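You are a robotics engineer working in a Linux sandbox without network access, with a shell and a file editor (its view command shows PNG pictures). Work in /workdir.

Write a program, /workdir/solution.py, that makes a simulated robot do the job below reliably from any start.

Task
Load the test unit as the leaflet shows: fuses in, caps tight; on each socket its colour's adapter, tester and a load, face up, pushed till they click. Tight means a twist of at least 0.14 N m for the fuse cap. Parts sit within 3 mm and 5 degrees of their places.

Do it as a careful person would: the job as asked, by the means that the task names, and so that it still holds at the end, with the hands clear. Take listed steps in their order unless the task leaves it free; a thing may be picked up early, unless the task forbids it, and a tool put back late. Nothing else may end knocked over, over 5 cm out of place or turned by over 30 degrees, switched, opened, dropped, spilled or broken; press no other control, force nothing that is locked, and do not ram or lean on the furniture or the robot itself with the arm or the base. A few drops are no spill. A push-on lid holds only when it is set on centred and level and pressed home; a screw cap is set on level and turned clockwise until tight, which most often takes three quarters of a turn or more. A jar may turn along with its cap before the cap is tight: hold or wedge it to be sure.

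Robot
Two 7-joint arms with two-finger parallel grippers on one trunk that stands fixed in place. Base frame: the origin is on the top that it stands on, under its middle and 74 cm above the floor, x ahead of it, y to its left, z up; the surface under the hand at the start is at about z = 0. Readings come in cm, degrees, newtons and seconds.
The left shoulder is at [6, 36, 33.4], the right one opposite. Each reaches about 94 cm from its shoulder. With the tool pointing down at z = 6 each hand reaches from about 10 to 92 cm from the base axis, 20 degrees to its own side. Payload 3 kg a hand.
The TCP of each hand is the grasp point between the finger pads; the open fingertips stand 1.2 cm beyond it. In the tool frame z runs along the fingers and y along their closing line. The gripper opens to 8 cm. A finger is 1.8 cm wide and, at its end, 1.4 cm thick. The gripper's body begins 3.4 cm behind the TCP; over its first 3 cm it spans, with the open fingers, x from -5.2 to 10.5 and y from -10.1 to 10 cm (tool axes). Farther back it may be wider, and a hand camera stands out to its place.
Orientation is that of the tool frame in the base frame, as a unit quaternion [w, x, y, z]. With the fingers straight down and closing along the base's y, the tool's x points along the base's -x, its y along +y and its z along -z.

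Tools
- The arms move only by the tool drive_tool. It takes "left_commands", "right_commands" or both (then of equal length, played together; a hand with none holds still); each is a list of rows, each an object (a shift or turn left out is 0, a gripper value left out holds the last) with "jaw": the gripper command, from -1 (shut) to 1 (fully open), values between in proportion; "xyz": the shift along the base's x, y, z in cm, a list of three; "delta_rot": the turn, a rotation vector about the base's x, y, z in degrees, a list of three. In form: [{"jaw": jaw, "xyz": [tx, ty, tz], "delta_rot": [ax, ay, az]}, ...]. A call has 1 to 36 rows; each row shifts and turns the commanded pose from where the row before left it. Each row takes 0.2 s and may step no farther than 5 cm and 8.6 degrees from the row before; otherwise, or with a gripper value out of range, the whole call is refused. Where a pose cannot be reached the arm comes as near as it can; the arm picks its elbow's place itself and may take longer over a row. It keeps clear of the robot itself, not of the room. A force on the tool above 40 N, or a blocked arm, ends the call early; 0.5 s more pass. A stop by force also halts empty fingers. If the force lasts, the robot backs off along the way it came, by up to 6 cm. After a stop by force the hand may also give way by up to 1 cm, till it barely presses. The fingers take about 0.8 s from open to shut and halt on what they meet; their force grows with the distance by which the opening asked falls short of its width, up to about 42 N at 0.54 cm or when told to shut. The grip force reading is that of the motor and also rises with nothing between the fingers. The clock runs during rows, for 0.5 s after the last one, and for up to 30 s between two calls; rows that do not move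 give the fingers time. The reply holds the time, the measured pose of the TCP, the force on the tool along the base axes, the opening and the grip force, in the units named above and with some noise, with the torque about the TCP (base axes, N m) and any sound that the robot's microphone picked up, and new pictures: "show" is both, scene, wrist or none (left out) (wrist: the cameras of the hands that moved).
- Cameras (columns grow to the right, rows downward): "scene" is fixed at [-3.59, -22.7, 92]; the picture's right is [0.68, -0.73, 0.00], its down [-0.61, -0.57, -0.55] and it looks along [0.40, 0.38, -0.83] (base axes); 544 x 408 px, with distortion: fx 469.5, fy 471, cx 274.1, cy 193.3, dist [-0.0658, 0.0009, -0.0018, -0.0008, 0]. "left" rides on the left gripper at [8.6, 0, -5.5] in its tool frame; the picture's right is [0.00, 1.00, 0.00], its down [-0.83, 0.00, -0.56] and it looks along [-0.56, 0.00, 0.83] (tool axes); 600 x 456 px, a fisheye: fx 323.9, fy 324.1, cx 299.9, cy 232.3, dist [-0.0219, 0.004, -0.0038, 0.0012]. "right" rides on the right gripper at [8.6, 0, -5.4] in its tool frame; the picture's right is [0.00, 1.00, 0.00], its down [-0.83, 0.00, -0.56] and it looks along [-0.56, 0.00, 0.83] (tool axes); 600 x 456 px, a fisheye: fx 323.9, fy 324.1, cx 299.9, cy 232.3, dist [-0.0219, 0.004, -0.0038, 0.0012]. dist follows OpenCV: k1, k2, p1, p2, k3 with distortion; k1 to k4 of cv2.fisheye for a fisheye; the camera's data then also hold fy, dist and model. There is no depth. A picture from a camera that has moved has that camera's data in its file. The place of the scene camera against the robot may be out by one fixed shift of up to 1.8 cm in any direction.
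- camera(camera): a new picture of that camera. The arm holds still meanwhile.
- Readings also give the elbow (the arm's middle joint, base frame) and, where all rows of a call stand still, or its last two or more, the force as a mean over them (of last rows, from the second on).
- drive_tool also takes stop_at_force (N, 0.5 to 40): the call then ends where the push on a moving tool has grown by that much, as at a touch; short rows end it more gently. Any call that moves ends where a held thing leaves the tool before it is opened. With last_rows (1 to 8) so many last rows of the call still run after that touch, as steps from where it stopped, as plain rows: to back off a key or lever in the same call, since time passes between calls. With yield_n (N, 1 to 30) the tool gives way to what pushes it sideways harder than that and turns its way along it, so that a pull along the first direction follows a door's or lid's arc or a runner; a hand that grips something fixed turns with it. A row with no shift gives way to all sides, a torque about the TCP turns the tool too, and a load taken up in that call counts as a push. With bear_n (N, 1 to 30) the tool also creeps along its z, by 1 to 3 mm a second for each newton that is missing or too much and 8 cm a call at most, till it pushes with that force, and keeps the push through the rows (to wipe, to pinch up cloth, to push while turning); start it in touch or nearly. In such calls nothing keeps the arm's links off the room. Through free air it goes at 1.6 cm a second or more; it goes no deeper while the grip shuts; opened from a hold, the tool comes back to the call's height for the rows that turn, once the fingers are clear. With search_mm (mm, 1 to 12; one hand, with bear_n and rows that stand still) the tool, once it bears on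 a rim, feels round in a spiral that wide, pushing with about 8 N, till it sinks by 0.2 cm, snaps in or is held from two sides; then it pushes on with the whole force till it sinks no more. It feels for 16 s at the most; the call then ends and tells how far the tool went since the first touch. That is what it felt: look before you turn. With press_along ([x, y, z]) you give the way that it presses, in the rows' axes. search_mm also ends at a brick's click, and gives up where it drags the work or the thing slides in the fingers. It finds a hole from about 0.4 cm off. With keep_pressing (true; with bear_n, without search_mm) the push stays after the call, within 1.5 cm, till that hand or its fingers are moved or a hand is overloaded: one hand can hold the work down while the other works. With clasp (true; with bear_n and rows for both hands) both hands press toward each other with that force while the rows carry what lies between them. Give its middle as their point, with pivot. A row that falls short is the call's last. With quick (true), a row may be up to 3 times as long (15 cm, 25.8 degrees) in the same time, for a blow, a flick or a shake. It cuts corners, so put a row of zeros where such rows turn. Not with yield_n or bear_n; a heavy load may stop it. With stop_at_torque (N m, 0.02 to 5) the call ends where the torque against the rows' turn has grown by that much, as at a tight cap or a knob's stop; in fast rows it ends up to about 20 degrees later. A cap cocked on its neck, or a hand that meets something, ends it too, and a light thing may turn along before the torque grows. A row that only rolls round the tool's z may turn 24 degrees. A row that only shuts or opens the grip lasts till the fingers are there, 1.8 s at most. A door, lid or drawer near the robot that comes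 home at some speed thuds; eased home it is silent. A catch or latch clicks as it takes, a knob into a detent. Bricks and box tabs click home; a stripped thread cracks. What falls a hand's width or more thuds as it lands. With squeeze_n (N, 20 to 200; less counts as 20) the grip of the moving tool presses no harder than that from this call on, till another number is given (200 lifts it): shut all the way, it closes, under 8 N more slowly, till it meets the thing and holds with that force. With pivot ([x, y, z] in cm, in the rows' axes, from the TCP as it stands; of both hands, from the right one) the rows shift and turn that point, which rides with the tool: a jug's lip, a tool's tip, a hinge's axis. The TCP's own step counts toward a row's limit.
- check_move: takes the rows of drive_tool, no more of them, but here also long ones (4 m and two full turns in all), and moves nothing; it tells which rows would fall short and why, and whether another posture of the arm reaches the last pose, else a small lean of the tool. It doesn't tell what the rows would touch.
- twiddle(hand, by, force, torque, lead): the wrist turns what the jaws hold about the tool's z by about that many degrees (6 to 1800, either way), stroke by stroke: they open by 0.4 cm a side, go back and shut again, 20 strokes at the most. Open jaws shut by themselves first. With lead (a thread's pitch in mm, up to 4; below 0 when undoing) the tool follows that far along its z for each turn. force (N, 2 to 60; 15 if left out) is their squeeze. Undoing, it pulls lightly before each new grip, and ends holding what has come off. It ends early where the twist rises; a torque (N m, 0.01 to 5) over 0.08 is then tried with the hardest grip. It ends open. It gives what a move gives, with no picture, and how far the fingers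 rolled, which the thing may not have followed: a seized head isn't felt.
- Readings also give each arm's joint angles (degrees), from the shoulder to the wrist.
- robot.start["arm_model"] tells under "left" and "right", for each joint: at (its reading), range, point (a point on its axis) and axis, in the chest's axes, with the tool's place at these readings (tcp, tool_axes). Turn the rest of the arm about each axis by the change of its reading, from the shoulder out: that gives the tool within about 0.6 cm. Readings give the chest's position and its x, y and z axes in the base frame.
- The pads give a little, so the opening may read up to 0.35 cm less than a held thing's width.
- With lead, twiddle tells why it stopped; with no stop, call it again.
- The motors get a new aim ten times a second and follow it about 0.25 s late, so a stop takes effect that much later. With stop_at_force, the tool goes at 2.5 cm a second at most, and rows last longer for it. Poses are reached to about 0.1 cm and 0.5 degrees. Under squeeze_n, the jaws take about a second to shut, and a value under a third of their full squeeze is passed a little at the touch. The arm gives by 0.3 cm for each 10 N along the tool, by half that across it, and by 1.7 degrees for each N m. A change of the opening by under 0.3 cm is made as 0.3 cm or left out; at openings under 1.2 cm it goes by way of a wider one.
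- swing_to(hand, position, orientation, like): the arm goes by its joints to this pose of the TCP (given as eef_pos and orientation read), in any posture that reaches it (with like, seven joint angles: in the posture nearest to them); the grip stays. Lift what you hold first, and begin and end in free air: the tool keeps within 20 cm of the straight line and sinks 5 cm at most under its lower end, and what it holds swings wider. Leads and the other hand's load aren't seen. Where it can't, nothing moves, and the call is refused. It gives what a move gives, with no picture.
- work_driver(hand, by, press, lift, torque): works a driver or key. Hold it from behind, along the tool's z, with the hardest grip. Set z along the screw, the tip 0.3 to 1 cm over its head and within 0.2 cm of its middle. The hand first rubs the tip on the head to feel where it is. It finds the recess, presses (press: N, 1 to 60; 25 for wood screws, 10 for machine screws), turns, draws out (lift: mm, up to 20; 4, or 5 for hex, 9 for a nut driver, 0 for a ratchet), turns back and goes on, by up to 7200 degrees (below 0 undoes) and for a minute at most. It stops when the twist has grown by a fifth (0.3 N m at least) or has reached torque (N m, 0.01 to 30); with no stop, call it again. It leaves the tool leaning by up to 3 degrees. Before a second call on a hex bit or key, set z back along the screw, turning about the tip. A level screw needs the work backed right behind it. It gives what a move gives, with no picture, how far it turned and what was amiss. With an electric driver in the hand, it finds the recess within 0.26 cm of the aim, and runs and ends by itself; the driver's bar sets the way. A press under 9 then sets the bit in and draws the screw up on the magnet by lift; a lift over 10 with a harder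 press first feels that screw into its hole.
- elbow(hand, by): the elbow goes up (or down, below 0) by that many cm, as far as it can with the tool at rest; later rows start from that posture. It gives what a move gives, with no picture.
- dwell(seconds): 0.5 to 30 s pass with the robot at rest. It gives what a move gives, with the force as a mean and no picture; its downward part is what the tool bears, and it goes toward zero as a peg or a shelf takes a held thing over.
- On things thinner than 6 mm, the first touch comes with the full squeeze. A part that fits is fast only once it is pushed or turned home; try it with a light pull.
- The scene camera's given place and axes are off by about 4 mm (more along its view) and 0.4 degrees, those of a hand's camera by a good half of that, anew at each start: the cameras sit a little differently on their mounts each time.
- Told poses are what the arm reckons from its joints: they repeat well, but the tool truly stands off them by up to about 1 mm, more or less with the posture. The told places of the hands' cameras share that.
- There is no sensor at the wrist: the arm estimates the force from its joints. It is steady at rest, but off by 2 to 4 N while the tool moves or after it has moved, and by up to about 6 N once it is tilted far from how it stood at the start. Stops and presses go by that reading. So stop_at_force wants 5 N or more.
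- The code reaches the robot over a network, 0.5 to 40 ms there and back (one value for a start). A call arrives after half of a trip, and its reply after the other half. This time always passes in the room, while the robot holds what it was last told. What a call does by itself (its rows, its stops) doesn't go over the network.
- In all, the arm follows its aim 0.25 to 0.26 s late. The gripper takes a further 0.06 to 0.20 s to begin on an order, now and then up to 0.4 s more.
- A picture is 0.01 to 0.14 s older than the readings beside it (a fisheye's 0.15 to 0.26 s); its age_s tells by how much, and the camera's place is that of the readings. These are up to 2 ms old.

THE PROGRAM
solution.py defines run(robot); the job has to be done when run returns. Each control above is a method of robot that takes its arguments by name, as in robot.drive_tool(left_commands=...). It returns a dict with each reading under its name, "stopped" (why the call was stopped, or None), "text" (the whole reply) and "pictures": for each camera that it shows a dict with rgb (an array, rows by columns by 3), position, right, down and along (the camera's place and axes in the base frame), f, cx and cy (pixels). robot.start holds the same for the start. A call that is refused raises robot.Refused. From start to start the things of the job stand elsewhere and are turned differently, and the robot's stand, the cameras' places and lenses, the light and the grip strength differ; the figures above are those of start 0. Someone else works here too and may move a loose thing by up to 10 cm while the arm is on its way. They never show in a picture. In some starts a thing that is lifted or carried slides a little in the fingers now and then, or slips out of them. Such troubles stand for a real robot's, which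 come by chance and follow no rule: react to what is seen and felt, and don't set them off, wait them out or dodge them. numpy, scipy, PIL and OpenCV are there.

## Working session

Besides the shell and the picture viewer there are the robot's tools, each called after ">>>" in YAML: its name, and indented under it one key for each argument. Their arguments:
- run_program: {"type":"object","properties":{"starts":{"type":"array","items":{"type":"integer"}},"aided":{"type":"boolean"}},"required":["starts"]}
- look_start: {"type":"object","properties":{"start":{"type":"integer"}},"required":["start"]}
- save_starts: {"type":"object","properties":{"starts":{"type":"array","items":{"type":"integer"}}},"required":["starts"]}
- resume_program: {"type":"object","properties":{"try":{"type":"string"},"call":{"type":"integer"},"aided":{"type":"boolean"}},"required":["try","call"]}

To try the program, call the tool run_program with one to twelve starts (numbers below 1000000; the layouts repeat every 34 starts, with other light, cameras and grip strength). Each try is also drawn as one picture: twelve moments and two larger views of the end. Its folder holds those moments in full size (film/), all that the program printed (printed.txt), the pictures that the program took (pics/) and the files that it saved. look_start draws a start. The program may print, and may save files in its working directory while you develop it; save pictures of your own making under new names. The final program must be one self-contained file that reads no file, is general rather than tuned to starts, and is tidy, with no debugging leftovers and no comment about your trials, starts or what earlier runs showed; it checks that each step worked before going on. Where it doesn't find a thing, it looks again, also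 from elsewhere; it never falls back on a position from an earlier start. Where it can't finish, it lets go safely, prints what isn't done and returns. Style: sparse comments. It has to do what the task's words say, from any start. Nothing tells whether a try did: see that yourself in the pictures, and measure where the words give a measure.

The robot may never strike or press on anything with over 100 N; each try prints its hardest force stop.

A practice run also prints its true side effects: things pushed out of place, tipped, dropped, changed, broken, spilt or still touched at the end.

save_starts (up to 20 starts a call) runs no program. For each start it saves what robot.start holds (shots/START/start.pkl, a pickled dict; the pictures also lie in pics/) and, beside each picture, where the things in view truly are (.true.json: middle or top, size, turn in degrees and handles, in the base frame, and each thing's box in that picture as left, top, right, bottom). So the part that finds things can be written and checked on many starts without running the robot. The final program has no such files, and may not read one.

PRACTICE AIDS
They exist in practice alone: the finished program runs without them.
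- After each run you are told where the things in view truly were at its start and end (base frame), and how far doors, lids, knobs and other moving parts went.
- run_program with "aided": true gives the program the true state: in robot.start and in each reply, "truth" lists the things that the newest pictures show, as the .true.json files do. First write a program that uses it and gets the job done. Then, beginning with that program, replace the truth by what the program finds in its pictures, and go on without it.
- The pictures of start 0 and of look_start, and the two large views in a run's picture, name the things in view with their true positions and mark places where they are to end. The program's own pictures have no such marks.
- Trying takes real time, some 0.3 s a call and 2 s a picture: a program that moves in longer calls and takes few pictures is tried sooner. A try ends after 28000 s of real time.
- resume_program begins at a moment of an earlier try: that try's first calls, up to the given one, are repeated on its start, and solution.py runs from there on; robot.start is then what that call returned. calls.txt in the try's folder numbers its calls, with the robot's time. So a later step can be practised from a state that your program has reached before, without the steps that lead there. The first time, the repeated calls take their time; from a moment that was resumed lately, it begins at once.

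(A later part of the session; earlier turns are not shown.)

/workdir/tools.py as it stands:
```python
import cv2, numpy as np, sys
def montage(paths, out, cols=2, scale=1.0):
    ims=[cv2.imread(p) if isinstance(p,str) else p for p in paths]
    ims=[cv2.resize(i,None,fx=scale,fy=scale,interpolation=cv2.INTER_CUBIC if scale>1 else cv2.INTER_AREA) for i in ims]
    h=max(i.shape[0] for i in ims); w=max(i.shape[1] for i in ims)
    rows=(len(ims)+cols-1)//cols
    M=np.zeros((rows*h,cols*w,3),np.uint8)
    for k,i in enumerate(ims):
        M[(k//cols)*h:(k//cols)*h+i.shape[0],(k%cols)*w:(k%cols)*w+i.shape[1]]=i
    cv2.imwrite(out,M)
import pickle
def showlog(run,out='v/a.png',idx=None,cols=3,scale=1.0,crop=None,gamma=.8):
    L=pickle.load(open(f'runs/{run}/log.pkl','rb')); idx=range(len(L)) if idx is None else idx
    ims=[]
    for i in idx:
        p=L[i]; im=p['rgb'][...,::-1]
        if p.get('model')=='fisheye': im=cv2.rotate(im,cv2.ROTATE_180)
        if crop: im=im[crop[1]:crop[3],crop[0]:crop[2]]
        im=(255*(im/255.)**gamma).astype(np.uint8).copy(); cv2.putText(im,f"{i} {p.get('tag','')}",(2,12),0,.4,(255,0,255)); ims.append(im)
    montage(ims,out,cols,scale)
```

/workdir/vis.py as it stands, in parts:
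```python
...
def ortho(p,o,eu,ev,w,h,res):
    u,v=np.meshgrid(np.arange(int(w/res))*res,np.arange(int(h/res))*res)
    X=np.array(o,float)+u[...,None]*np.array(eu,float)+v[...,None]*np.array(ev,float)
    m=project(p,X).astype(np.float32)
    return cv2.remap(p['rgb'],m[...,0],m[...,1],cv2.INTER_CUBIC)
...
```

View /workdir/v/a.png

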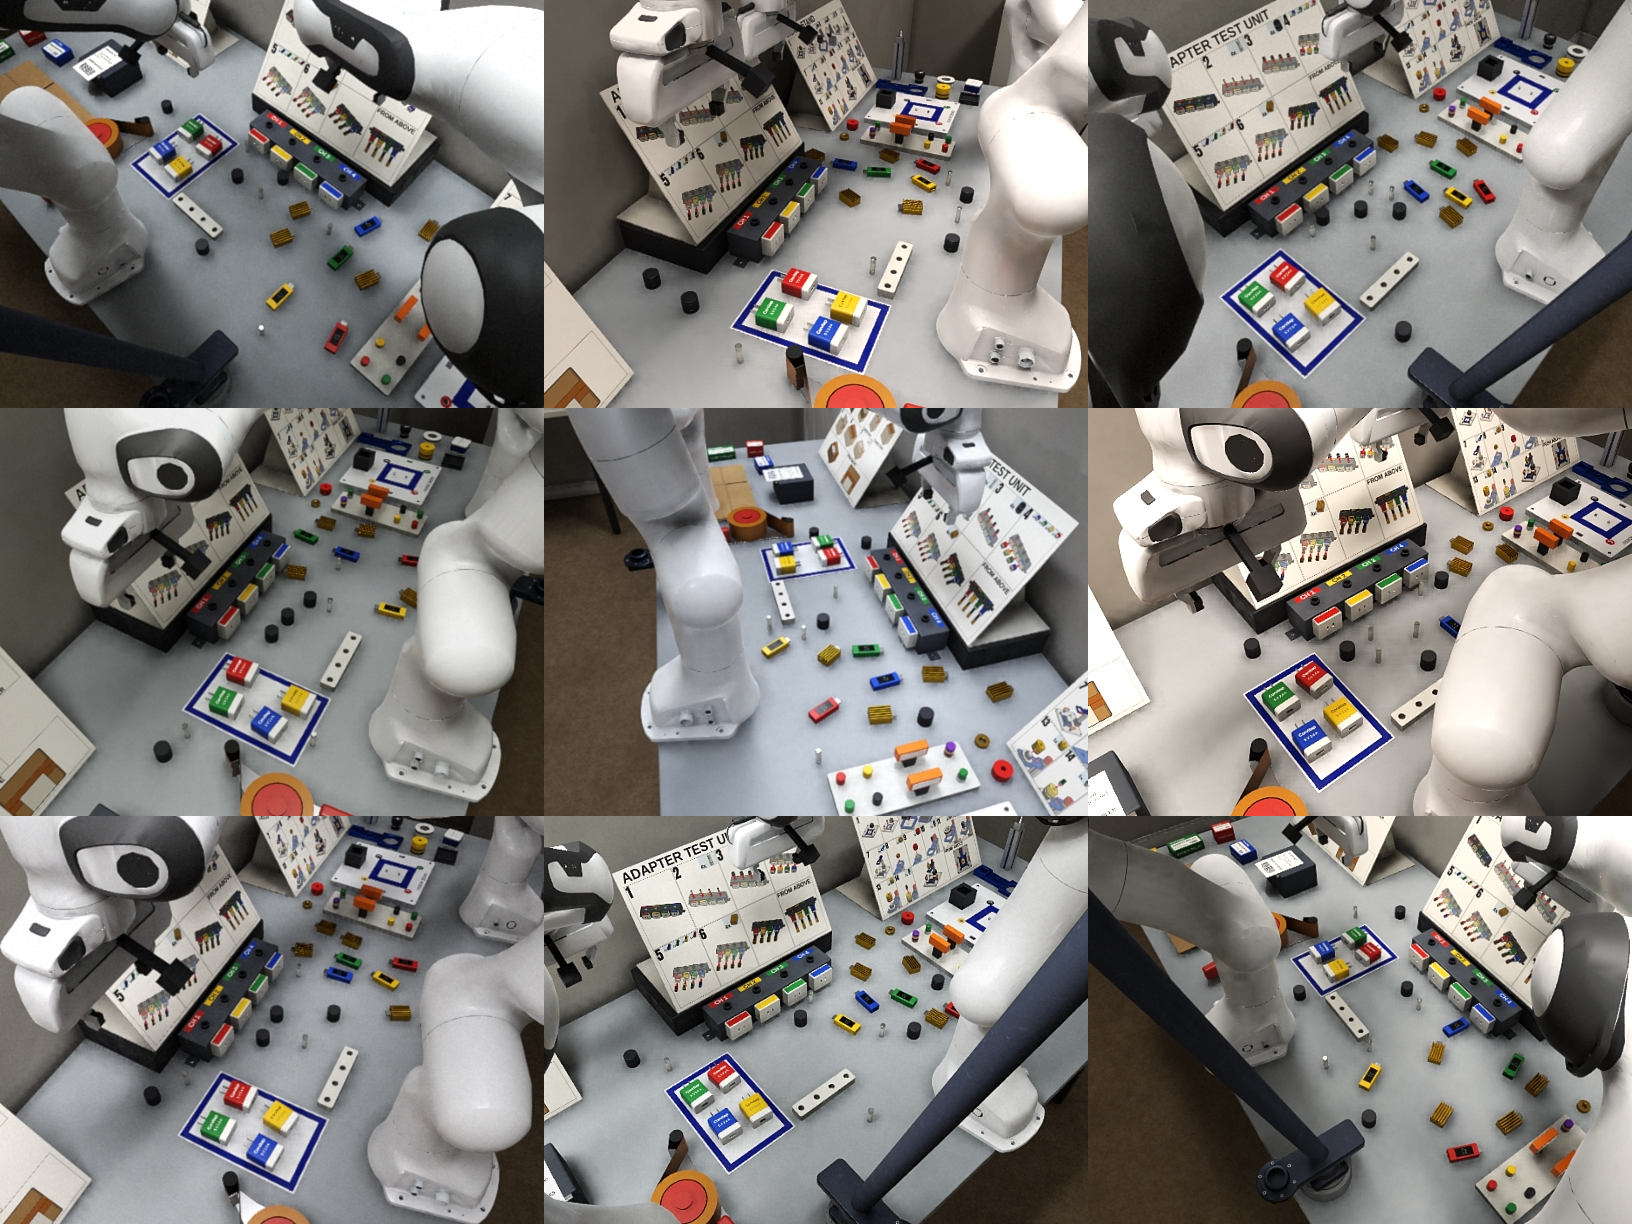

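```bash
cd /workdir && python3 -c "
from tools import *
L=pickle.load(open('runs/005_start0/log.pkl','rb'))
for i,p in enumerate(L): print(i,p['cam'],p['tag'],np.round(p['position'],1),np.round(p['along'],2))
L=pickle.load(open('runs/004_start0/log.pkl','rb'))
for i,p in enumerate(L): print(i,p['cam'],p['tag'],np.round(p['position'],1),np.round(p['along'],2))
showlog('004_start0',idx=range(6),cols=3)
"
```

```text
0 left ([47, 20, 4], 26, 0, 0, 0) [39.7 20.2 28.8] [ 0.56 -0.   -0.83]
1 left ([47, 20, 4], 26, 45, 0, 0) [41.8 15.  28.9] [ 0.4   0.4  -0.83]
2 left ([47, 20, 4], 28, 80, 0, 0) [45.6 12.5 30.8] [ 0.1   0.55 -0.83]
3 left ([47, 20, 4], 26, 0, 30, 0) [28.1 20.  21.9] [ 0.9   0.01 -0.43]
4 left ([47, 20, 4], 26, -45, 0, 0) [41.9 25.3 28.8] [ 0.4  -0.4  -0.83]
5 left ([47, 20, 4], 28, -80, 0, 0) [45.5 27.8 30.8] [ 0.1  -0.56 -0.83]
6 left ([47, 20, 4], 24, 0, 10, 20) [36.3 12.8 24.1] [ 0.7   0.24 -0.68]
7 left ([47, 20, 4], 24, 0, 10, -20) [36.4 27.6 24.2] [ 0.7  -0.25 -0.67]
8 left ([47, 31, 4], 16, 0, 15, 0) [38.6 31.1 17.6] [ 0.76 -0.   -0.65]
9 left ([47, 24, 4], 16, 0, 30, 0) [35.4 24.1 15. ] [ 0.9   0.   -0.43]
10 left ([47, 16, 4], 16, 0, 30, 0) [35.4 16.  14.9] [ 0.9   0.   -0.44]
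11 left ([47, 9, 4], 16, 0, 15, 0) [38.7  9.1 17.6] [ 0.76  0.   -0.65]
12 left ([47, 12, 4], 15, 0, -10, 0) [45.3 12.2 18.8] [ 0.41 -0.01 -0.91]
13 left ([47, 27, 4], 15, 0, -10, 0) [45.4 27.1 18.8] [ 0.41  0.01 -0.91]
14 left ([38, 39.8, 2], 18, 0, -15, 0) [37.6 39.9 19.9] [ 0.33 -0.   -0.95]
15 left ([38, 39.8, 2], 15, 0, 0, 0) [33.8 39.9 16.4] [ 0.56 -0.   -0.83]
16 left ([38, 39.8, 2], 15, 0, 25, 0) [30.1 39.9 14.5] [ 0.76 -0.   -0.65]
17 left ([38, 39.8, 2], 17, 45, 10, 0) [30.1 39.9 14.5] [ 0.76  0.   -0.65]
18 left ([38, 39.8, 2], 17, -45, 10, 0) [32.6 45.2 17.2] [ 0.5  -0.49 -0.71]
19 left ([38, 39.8, 2], 17, -90, 15, 0) [37.9 48.7 16.4] [ 0.   -0.76 -0.65]
20 left ([38, 39.8, 2], 17, -140, 25, 0) [46.5 47.1 14.6] [-0.66 -0.55 -0.51]
21 left ([32, 10, 1], 17, -24, -15, 0) [31.7 10.4 17.9] [ 0.29 -0.14 -0.95]
22 left ([32, 10, 1], 14, -24, 0, 0) [28.3 11.7 14.3] [ 0.52 -0.23 -0.82]
23 left ([32, 10, 1], 15, -24, 25, 0) [23.  14.1 12.3] [ 0.78 -0.35 -0.52]
24 left ([32, 10, 1], 15, 30, 10, 0) [26.2  6.8 14.3] [ 0.6   0.35 -0.71]
25 left ([32, 10, 1], 15, -70, 10, 0) [29.7 16.3 14.2] [ 0.25 -0.66 -0.71]
26 left ([32, 10, 1], 15, -114, 25, 0) [36.  19.1 12.2] [-0.35 -0.78 -0.52]
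27 left ([32, 10, 1], 15, -160, 25, 0) [41.2 13.6 12.2] [-0.81 -0.3  -0.51]
28 left ([22.1, 1.3, 1], 18, 0, -15, 0) [21.8  1.4 18.9] [ 0.33 -0.   -0.95]
29 left ([22.1, 1.3, 1], 14, 0, 0, 0) [18.2  1.4 14.4] [ 0.56  0.   -0.83]
30 left ([22.1, 1.3, 1], 14, 0, 25, 0) [12.9  1.5 11.4] [ 0.86 -0.01 -0.51]
31 left ([22.1, 1.3, 1], 15, 45, 10, 0) [17.4 -3.3 14.3] [ 0.49  0.49 -0.72]
32 left ([22.1, 1.3, 1], 15, -45, 10, 0) [17.3  6.  14.4] [ 0.5  -0.48 -0.72]
33 left ([22.1, 1.3, 1], 15, -90, 25, 0) [22.1 11.3 12.1] [-0.   -0.86 -0.51]
34 left ([22.1, 1.3, 1], 15, -140, 25, 0) [29.5  7.9 12.2] [-0.65 -0.56 -0.52]
35 right ([47, 20, 4], 26, 0, 0, 0) [39.9 19.9 29. ] [ 0.56  0.   -0.83]
36 right ([47, 20, 4], 26, 45, 0, 0) [41.9 14.7 29. ] [ 0.4   0.4  -0.83]
37 right ([47, 20, 4], 28, 80, 0, 0) [45.8 12.3 31. ] [ 0.09  0.55 -0.83]
38 right ([47, 20, 4], 26, 0, 30, 0) [28.3 19.9 21.9] [ 0.9   0.   -0.43]
39 right ([47, 20, 4], 26, -45, 0, 0) [42.1 25.  29. ] [ 0.39 -0.4  -0.83]
40 right ([47, 20, 4], 28, -80, 0, 0) [45.7 27.5 31. ] [ 0.1  -0.55 -0.83]
41 right ([47, 20, 4], 24, 0, 10, 20) [36.5 12.5 24.3] [ 0.7   0.24 -0.67]
42 right ([47, 20, 4], 24, 0, 10, -20) [36.5 27.3 24.3] [ 0.7  -0.25 -0.67]
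43 right ([47, 31, 4], 16, 0, 15, 0) [38.8 30.8 17.7] [ 0.76  0.   -0.65]
44 right ([47, 24, 4], 16, 0, 30, 0) [35.6 23.9 15.2] [ 0.9   0.   -0.44]
45 right ([47, 16, 4], 16, 0, 30, 0) [35.7 15.8 15.1] [ 0.9   0.   -0.43]
46 right ([47, 9, 4], 16, 0, 15, 0) [38.8  8.9 17.6] [ 0.76 -0.   -0.65]
47 right ([47, 12, 4], 15, 0, -10, 0) [45.5 12.  19.1] [ 0.41 -0.   -0.91]
48 right ([47, 27, 4], 15, 0, -10, 0) [45.6 26.8 18.9] [ 0.41  0.   -0.91]
0 right  [35.  19.9 30.6] [ 0.9  -0.   -0.44]
1 right  [39.9 25.9 27.4] [ 0.9   0.   -0.43]
2 right  [40.  14.  27.5] [ 0.9   0.   -0.43]
3 right  [40.3 25.8 23.3] [ 0.81 -0.   -0.58]
4 right  [40.2 13.9 23.2] [ 0.81  0.   -0.58]
5 right  [41.7 19.9 25.6] [ 0.56  0.   -0.83]
6 right  [41.6 25.9 18.5] [ 0.56 -0.   -0.83]
7 right  [41.5 13.8 18.6] [ 0.56  0.   -0.83]
8 right  [35.6 13.9 15.5] [ 0.56  0.   -0.83]
9 right  [35.6 25.9 15.5] [ 0.56  0.   -0.83]
10 right  [28.4 26.  12.2] [ 0.76 -0.   -0.65]
11 right  [28.4 14.  12.1] [ 0.76  0.   -0.65]
12 right  [31.6  9.9 15.5] [ 0.56 -0.   -0.83]
13 right  [29.6 -2.2 15.6] [ 0.56  0.   -0.83]
14 right  [29.9 10.1 33.1] [ 0.25 -0.01 -0.97]
15 scene  [ -3.6 -22.7  92. ] [ 0.4   0.38 -0.83]
```

View /workdir/v/a.png

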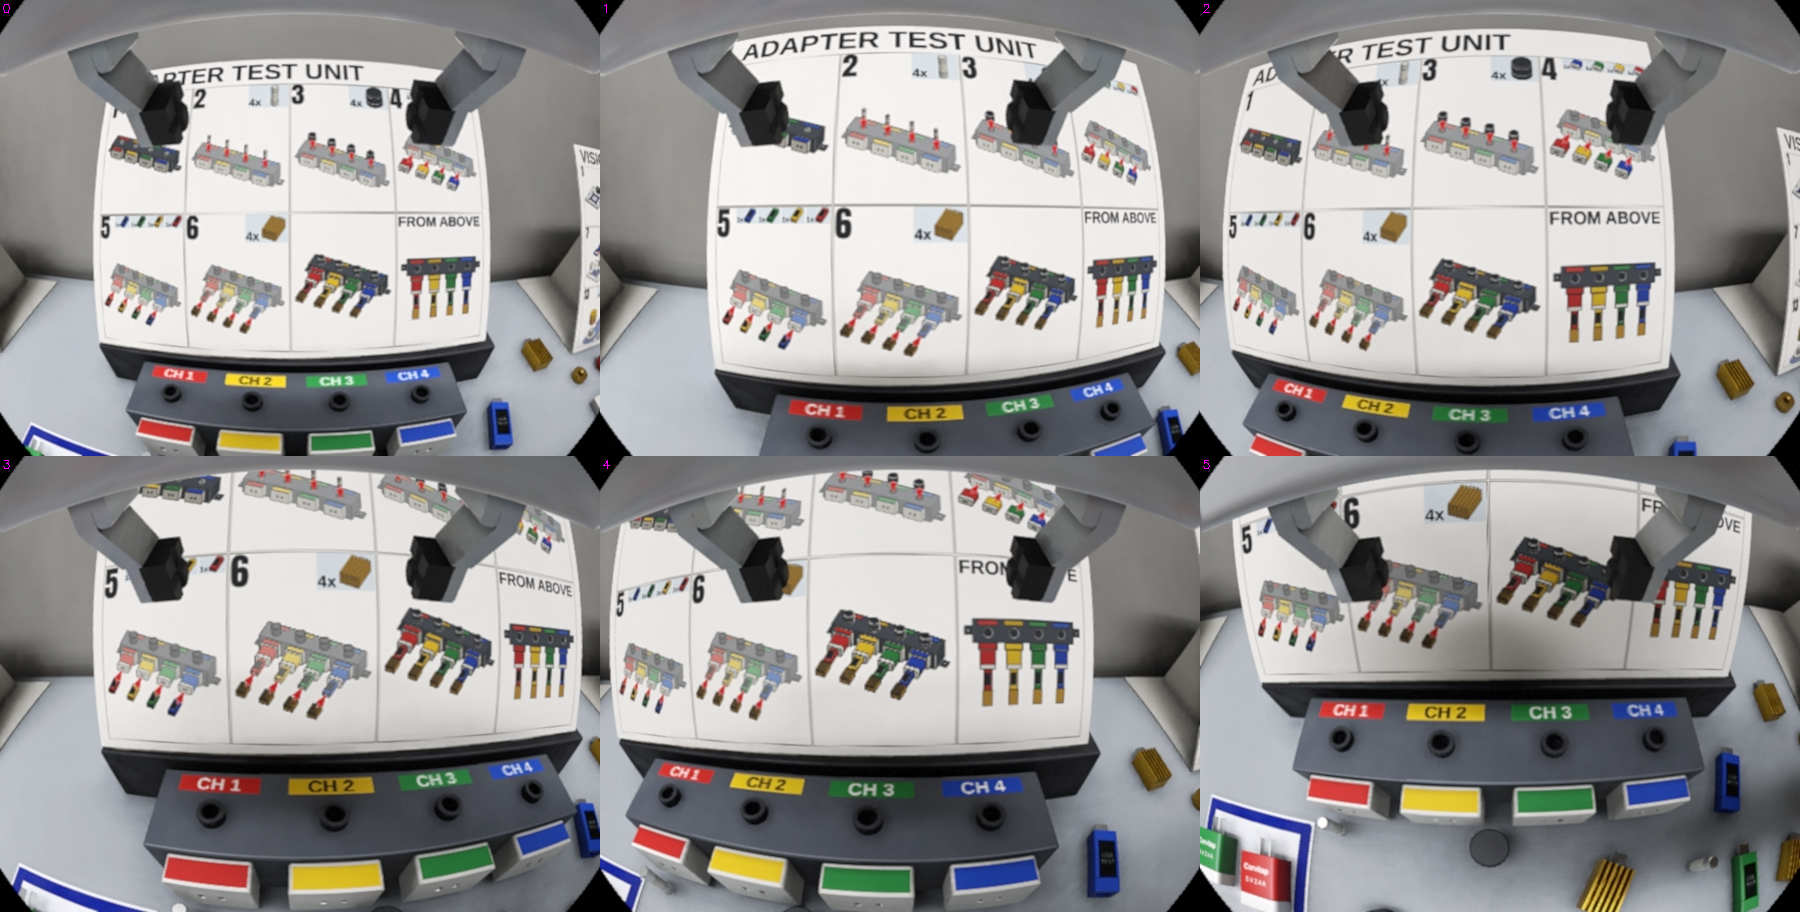

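```bash
cd /workdir && python3 -c "
from tools import *
showlog('005_start0',idx=[14,15,16,21,22,23,28,29,30],cols=3)
"
```

```text
(no output)
```

View /workdir/v/a.png

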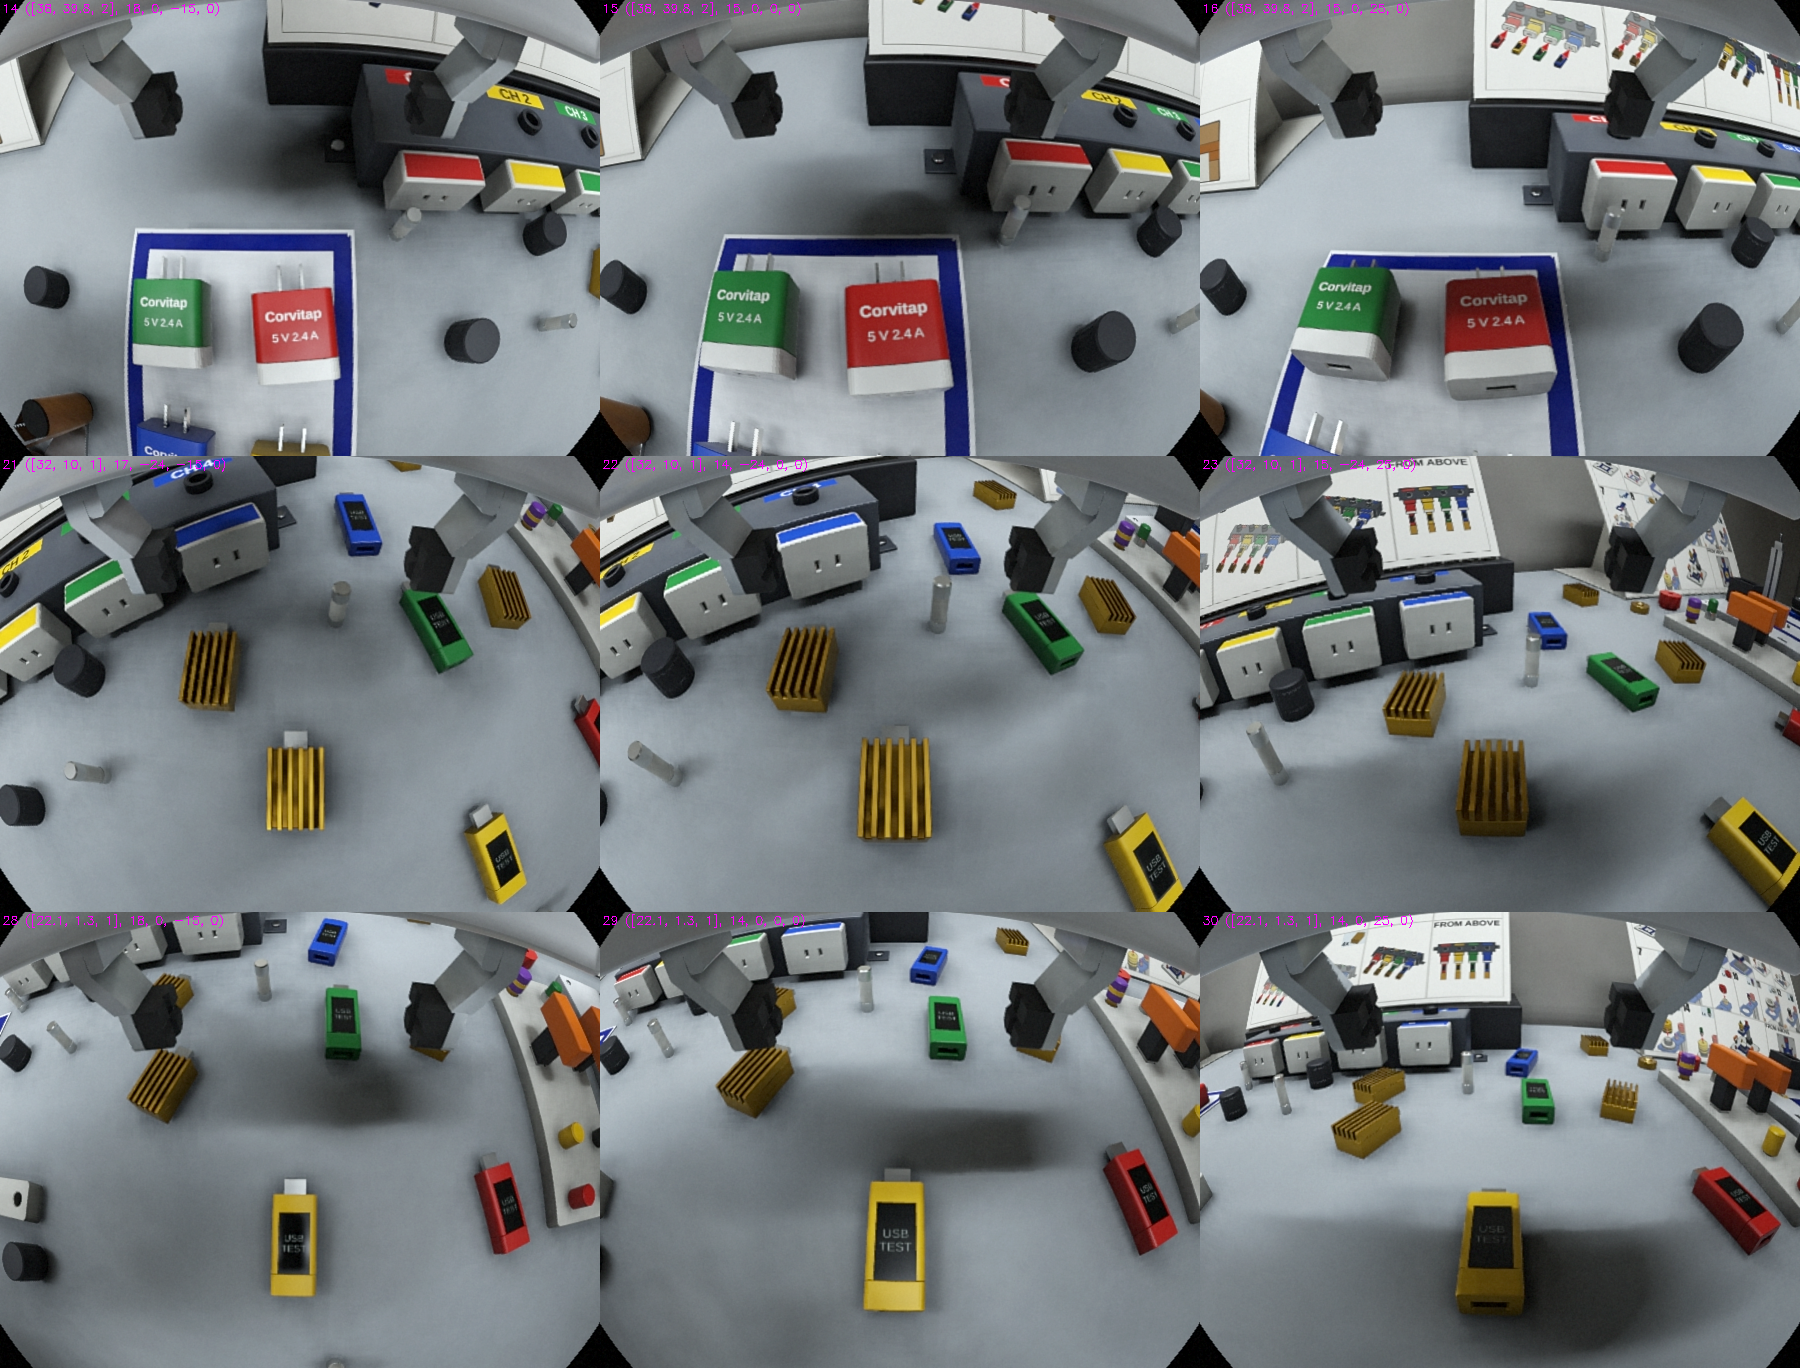

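```bash
cd /workdir && df -h . | tail -1 && du -sh runs && python3 -c "
from tools import *
from vis import *
L=pickle.load(open('runs/023_start0/log.pkl','rb'))
for i,p in enumerate(L): print(i,p['cam'],np.round(p['position'],1),np.round(p['along'],2),p.get('tool',[0])[0])
ims=[]
# left hand at (40,15,25); planes through its axis
for i in range(3):
    o=ortho(L[i],[26,15,48],[1,0,0],[0,0,-1],28,26,.045)[...,::-1].copy()
    for x in range(-12,13,2):
        u=int((x+14)/.045); cv2.line(o,(u,0),(u,8),(0,0,255)); cv2.putText(o,str(x),(u-6,20),0,.35,(0,0,255))
    for z in range(0,22,2):
        v=int((23-z)/.045); cv2.line(o,(0,v),(o.shape[1],v),(0,200,255),1) if z%4==0 else None; cv2.putText(o,str(z),(2,v),0,.35,(0,0,255))
    ims.append(o)
montage(ims,'v/a.png',3)
"; cat runs/023_start0/printed.txt | cut -c1-330; python3 -c "
import pickle,numpy as np
for s in range(34):
    r=pickle.load(open(f'/workdir/shots/{s}/start.pkl','rb')); print(s,r['left_eef_pos'],r['right_eef_pos'],np.round(r['pictures']['scene']['position']),r['chest position'],r['left_orientation'],r['right_orientation'])
"
```

```text
/dev/vda        252G  1.8G   80G   3% /
263M	runs
0 right [ 40.1 -19.6  18.2] [-0.    0.94  0.33] [ 39.98 -11.99  24.98]
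1 right [ 40.1 -19.6  18.2] [-0.    0.94  0.33] [ 39.97 -12.01  24.99]
2 right [ 40.1 -19.6  18.2] [-0.    0.94  0.33] [ 39.97 -12.    24.99]
3 left [39.9 23.7 30.4] [ 0.   -0.56 -0.83] [39.97 15.04 25.08]
4 left [31.6 39.8 18.2] [ 0.   -0.56 -0.83] [31.65 31.13 12.84]
5 scene [ -3.6 -22.7  92. ] [ 0.4   0.38 -0.83] 0
6 scene [ -3.6 -22.7  92. ] [ 0.4   0.38 -0.83] 0
swing right [35, -30, 30] [ True] dt 2.5 real 2.7 dq 62 [ 11.5 -46.    0.2 163.7   0.2  62.3  11.6] [10.7, -46.3, 0.9, 163.9, 0.8, 62.1, 11.0]
 t 2.5 [34.98, -30.03, 30.03] rot [ 0.11 -0.34  0.  ] F [1.0, 0.6, -1.0] M [-0.08, 0.16, -0.06] w 7.99 0.1 |  []
swing left [40, 15, 25] [ True] dt 2.4 real 2.0 dq 32 [ 31.7 -19.   -0.  152.1   0.   46.8  31.7] [30.3, -19.0, 1.4, 152.2, 0.6, 46.8, 31.4]
 t 4.9 [39.98, 14.98, 24.98] rot [0.   0.   0.23] F [-0.2, 0.1, 0.1] M [-0.07, 0.15, -0.01] w 7.99 0.1 |  []
swing right [40, -12, 25] [ True] dt 4.4 real 3.7 dq 158 [  12.5   -9.8   -1.   158.3   91.6   71.1 -147.3] [13.3, -9.9, -1.8, 158.4, 91.7, 70.9, -147.5]
 t 9.3 [39.98, -11.99, 24.98] rot [ 57.91 -58.31  75.73] F [-1.9, -0.4, -3.5] M [0.31, -0.29, -0.39] w 7.99 0.1 |  []
swing left [40, 15, 25] [ True] dt 2.8 real 2.6 dq 80 [  2.8 -21.6  29.4 151.8  14.1  48.1 111. ] [2.6, -21.7, 29.7, 151.9, 14.0, 48.0, 111.0]
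 t 12.1 [40.01, 15.05, 24.97] rot [ 0.13 -0.25 89.92] F [-0.5, -1.3, 0.7] M [0.22, 0.04, -0.02] w 7.99 0.0 |  []
swing left [40, 15, 25] [ True] dt 5.5 real 4.1 dq 169 [ 31.7 -19.   -0.  152.1   0.   46.8 -58.3] [30.4, -19.1, 1.2, 152.1, 0.7, 47.1, -58.8]
 t 17.6 [39.97, 15.05, 25.08] rot [ -0.25   0.13 -89.84] F [0.4, -0.5, 1.0] M [-0.04, 0.03, 0.02] w 7.99 0.0 |  []
swing right [35, -30, 30] [ True] dt 4.5 real 3.4 dq 159 [ 11.5 -46.    0.2 163.7   0.2  62.3  11.6] [11.1, -46.1, 0.6, 163.9, 0.5, 62.1, 11.1]
 t 22.1 [35.03, -30.0, 29.98] rot [ 0.11 -0.11  0.11] F [-0.1, -1.1, -1.2] M [0.0, -0.08, -0.22] w 7.99 0.0 |  []
refused it found no way there; nothing moved
  !! ["left hand out of reach, approached as far as the arm can: row 6 (row 6: the arm would meet the robot's body; short by 0.8 cm and 0.0 degrees)"] [31.65 31.13 12.84] cmd [27. 40.  6.]
 t 26.2 [31.65, 31.13, 12.84] rot [ -0.13   0.   -89.84] F [-0.4, -0.9, 0.7] M [0.13, -0.15, 0.01] w 7.99 0.0 |  ["left hand out of reach, approached as far as the arm can: row 6 (row 6: the arm would meet the robot's body; short by 0.8 cm and 0.0 degrees)"]
[-44.7, -69.6, 83.7, 173.8, 81.5, 70.5, -128.0]
  !! ['left hand out of reach, approached as far as the arm can: row 1 (row 1: joint 4 at its end (1 is at the shoulder); short by 3.4 cm and 0.0 degrees)'] [31.71 31.07 12.79] cmd [27. 40. 14.]
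 t 27.0 [31.71, 31.07, 12.79] rot [  0.13   0.   -89.84] F [-0.2, -1.2, 0.2] M [0.11, -0.13, 0.01] w 7.99 0.1 |  ['left hand out of reach, approached as far as the arm can: row 1 (row 1: joint 4 at its end (1 is at the shoulder); short by 3.4 cm and 0.0 degrees)']
[-44.7, -69.6, 83.9, 173.7, 81.6, 70.4, -127.9]
swing left [26, 5, 14] [ True] dt 3.9 real 2.9 dq 135 [ 57.2  -7.4  -0.  161.9   0.   25.5   7.1] [55.2, -7.3, 2.1, 161.8, 0.7, 25.5, 6.7]
 t 30.9 [26.03, 4.95, 13.97] rot [  0.    0.  -49.9] F [-0.2, -0.2, 1.1] M [0.09, 0.05, 0.08] w 7.99 0.1 |  []
swing left [24, -3, 10] [ True] dt 2.0 real 1.4 dq 55 [ 46.6  28.5   1.8 123.1  40.3  80.1  21.7] [45.5, 28.5, 3.0, 123.2, 39.9, 79.6, 22.0]
 t 32.9 [24.01, -2.98, 9.97] rot [ 0.   59.84  0.  ] F [-1.1, -1.2, 2.3] M [-0.05, -0.17, -0.08] w 7.99 0.1 |  []
touch 60 t 38.9 [21.99, -4.98, 2.23] rot [-0.12 59.59  0.12] F [-0.6, -1.1, 3.5] M [0.0, -0.35, 0.01] w 0.0 32.2 | stopped in row 9 (left hand): the force on the tool changed by as much as was asked; the commanded p []
press t 40.0 [21.94, -4.99, 2.14] rot [-0.12 58.82  0.12] F [-3.1, 2.2, 13.8] M [0.08, -0.98, 0.15] w 0.0 32.4 |  []
touch 75 t 44.6 [22.03, -5.0, 3.89] rot [ 0.   74.89 -0.25] F [-0.3, -1.0, 3.4] M [-0.02, -0.33, -0.02] w 0.0 32.4 | stopped in row 7 (left hand): the force on the tool changed by as much as was asked; the commanded p []
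press t 45.7 [21.94, -5.05, 3.78] rot [-0.12 73.9   0.  ] F [-2.9, 3.3, 15.3] M [0.06, -0.99, 0.18] w 0.0 32.5 |  []
0 [34.52, 41.02, 30.06] [47.75, 8.58, 35.86] [ -4. -23.  92.] [-0.01, -0.01, 33.38] [0.0, 0.0, 1.0, 0.0] [0.0, 0.0, 1.0, 0.0]
1 [46.01, 48.95, 35.85] [57.43, 9.24, 28.99] [10. 96. 63.] [-0.01, 0.01, 33.39] [0.0, 0.0, 1.0, 0.0] [0.0, 0.0, 1.0, 0.0]
2 [51.98, 17.14, 30.7] [49.8, -34.97, 26.76] [-8. 30. 82.] [-0.01, 0.01, 33.39] [0.0, -0.001, 1.0, 0.0] [-0.001, 0.0, 1.0, 0.0]
3 [46.35, 48.63, 29.84] [54.26, 3.34, 36.27] [ 6. 84. 78.] [0.01, 0.01, 33.39] [0.0, -0.001, 1.0, 0.0] [0.0, 0.0, 1.0, 0.0]
4 [66.3, 15.78, 29.89] [51.12, -25.4, 29.91] [ 10. -94.  75.] [0.0, -0.0, 33.4] [0.0, 0.001, 1.0, 0.0] [0.001, -0.001, 1.0, 0.0]
5 [33.34, 51.91, 34.31] [50.88, 10.19, 30.18] [-11.  66.  75.] [0.01, -0.01, 33.39] [0.0, -0.002, 1.0, 0.0] [0.0, 0.0, 1.0, 0.001]
6 [45.54, 50.05, 37.24] [55.38, 8.08, 36.34] [13. 75. 79.] [0.01, 0.02, 33.39] [-0.001, 0.0, 1.0, -0.001] [0.0, 0.0, 1.0, 0.0]
7 [53.09, 17.75, 29.54] [52.68, -26.15, 31.45] [-20.  25.  89.] [-0.01, 0.01, 33.39] [0.0, 0.0, 1.0, 0.0] [0.0, 0.0, 1.0, 0.0]
8 [33.19, 46.84, 29.46] [55.38, 8.14, 29.68] [-10. -28.  87.] [0.0, -0.0, 33.4] [0.0, 0.001, 1.0, -0.001] [0.0, -0.001, 1.0, 0.0]
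9 [51.23, 17.94, 36.28] [57.51, -37.14, 36.74] [-18.  30.  77.] [0.0, 0.0, 33.41] [0.0, 0.0, 1.0, 0.0] [0.0, 0.0, 1.0, 0.0]
10 [35.01, 45.63, 35.65] [55.18, 9.51, 28.14] [-10.  84.  63.] [-0.01, 0.01, 33.4] [0.001, -0.001, 1.0, 0.002] [0.0, -0.001, 1.0, 0.0]
11 [66.96, 19.36, 35.05] [55.55, -25.09, 35.02] [ 13. -88.  79.] [-0.0, 0.01, 33.4] [0.0, 0.0, 1.0, 0.0] [0.0, 0.0, 1.0, 0.0]
12 [54.3, 14.41, 32.75] [48.85, -30.68, 34.54] [-20.  34.  78.] [0.01, -0.01, 33.39] [0.0, 0.0, 1.0, 0.0] [0.0, 0.0, 1.0, 0.0]
13 [32.8, 46.52, 32.04] [53.01, 3.74, 29.73] [-11. -26.  77.] [0.01, 0.01, 33.4] [0.001, 0.0, 1.0, 0.0] [0.0, 0.0, 1.0, 0.0]
14 [52.66, 13.54, 29.69] [46.64, -29.91, 36.86] [  8. -82.  83.] [0.0, 0.01, 33.39] [0.0, 0.0, 1.0, 0.001] [0.0, -0.001, 1.0, 0.0]
15 [66.34, 14.6, 27.69] [47.34, -28.77, 33.07] [-19.  32.  72.] [-0.01, -0.0, 33.42] [-0.001, 0.0, 1.0, 0.0] [0.001, 0.0, 1.0, 0.0]
16 [62.86, 19.25, 35.79] [51.15, -33.32, 35.03] [-14.  30.  96.] [-0.0, -0.02, 33.4] [0.0, -0.001, 1.0, 0.0] [-0.001, 0.0, 1.0, 0.0]
17 [54.21, 18.43, 30.3] [51.71, -24.99, 27.21] [-8. 29. 94.] [-0.01, -0.01, 33.4] [0.0, 0.0, 1.0, 0.0] [0.0, 0.0, 1.0, 0.0]
18 [42.79, 49.86, 35.67] [48.36, 3.43, 30.39] [  1. -18.  89.] [-0.01, -0.0, 33.4] [0.0, 0.0, 1.0, -0.001] [0.0, -0.001, 1.0, 0.0]
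19 [41.77, 44.63, 37.25] [53.81, 1.34, 33.67] [ -3. -25.  91.] [0.0, 0.02, 33.39] [0.0, -0.003, 1.0, 0.0] [0.0, 0.0, 1.0, 0.0]
20 [40.01, 55.54, 37.31] [55.87, 10.4, 31.42] [ 10. 101.  66.] [0.01, -0.01, 33.39] [0.0, 0.0, 1.0, 0.0] [0.0, -0.001, 1.0, 0.0]
21 [37.13, 48.92, 32.93] [59.78, 11.69, 29.11] [ -0. -23.  82.] [0.01, 0.01, 33.39] [0.0, 0.0, 1.0, 0.0] [0.0, 0.0, 1.0, 0.0]
22 [54.71, 11.86, 26.31] [57.39, -30.5, 33.84] [ 11. -90.  68.] [0.0, -0.02, 33.4] [0.0, 0.0, 1.0, 0.0] [0.0, 0.0, 1.0, 0.0]
23 [40.63, 41.97, 35.92] [58.06, 8.57, 31.0] [-20. -31.  67.] [-0.02, 0.01, 33.4] [0.0, 0.0, 1.0, 0.0] [0.0, -0.001, 1.0, 0.0]
24 [55.71, 28.44, 33.14] [57.31, -36.0, 24.05] [  5. -91.  67.] [0.0, 0.02, 33.42] [0.0, 0.0, 1.0, 0.0] [0.0, 0.0, 1.0, 0.0]
25 [39.77, 56.99, 37.3] [55.24, 9.16, 30.62] [  2. -22.  88.] [0.01, 0.0, 33.39] [0.0, 0.0, 1.0, 0.0] [0.0, 0.0, 1.0, 0.0]
26 [45.35, 49.5, 32.34] [55.65, 5.96, 30.99] [16. 91. 60.] [0.02, -0.02, 33.4] [0.0, 0.0, 1.0, 0.0] [0.0, 0.0, 1.0, 0.0]
27 [60.56, 13.59, 34.14] [56.76, -27.96, 31.9] [ 14. -89.  75.] [-0.01, -0.0, 33.38] [0.0, 0.0, 1.0, 0.0] [0.0, 0.0, 1.0, 0.0]
28 [31.86, 43.0, 35.68] [56.73, 6.69, 28.21] [  1.   8. 105.] [0.0, 0.02, 33.39] [0.0, 0.0, 1.0, 0.0] [0.0, -0.001, 1.0, -0.001]
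29 [59.5, 17.43, 37.0] [57.5, -39.37, 33.36] [13. 57. 69.] [-0.01, -0.02, 33.38] [0.001, 0.0, 1.0, 0.0] [0.001, -0.001, 1.0, 0.0]
30 [50.34, 26.82, 30.13] [53.46, -16.78, 29.78] [  5. -66.  87.] [0.01, -0.01, 33.42] [0.0, 0.0, 1.0, 0.0] [0.0, -0.001, 1.0, 0.0]
31 [38.18, 47.96, 27.23] [52.7, 5.76, 36.58] [ -2. -28.  88.] [-0.01, 0.01, 33.41] [0.0, 0.0, 1.0, 0.0] [-0.001, 0.0, 1.0, 0.0]
32 [31.5, 45.62, 34.05] [48.48, 1.86, 36.64] [ -7. -17.  94.] [-0.01, -0.0, 33.39] [0.0, 0.0, 1.0, 0.0] [0.0, 0.0, 1.0, 0.0]
33 [60.94, 22.1, 33.07] [54.33, -28.94, 28.61] [  6. -88.  70.] [0.0, -0.01, 33.4] [-0.001, 0.001, 1.0, 0.0] [0.0, 0.0, 1.0, 0.0]
```

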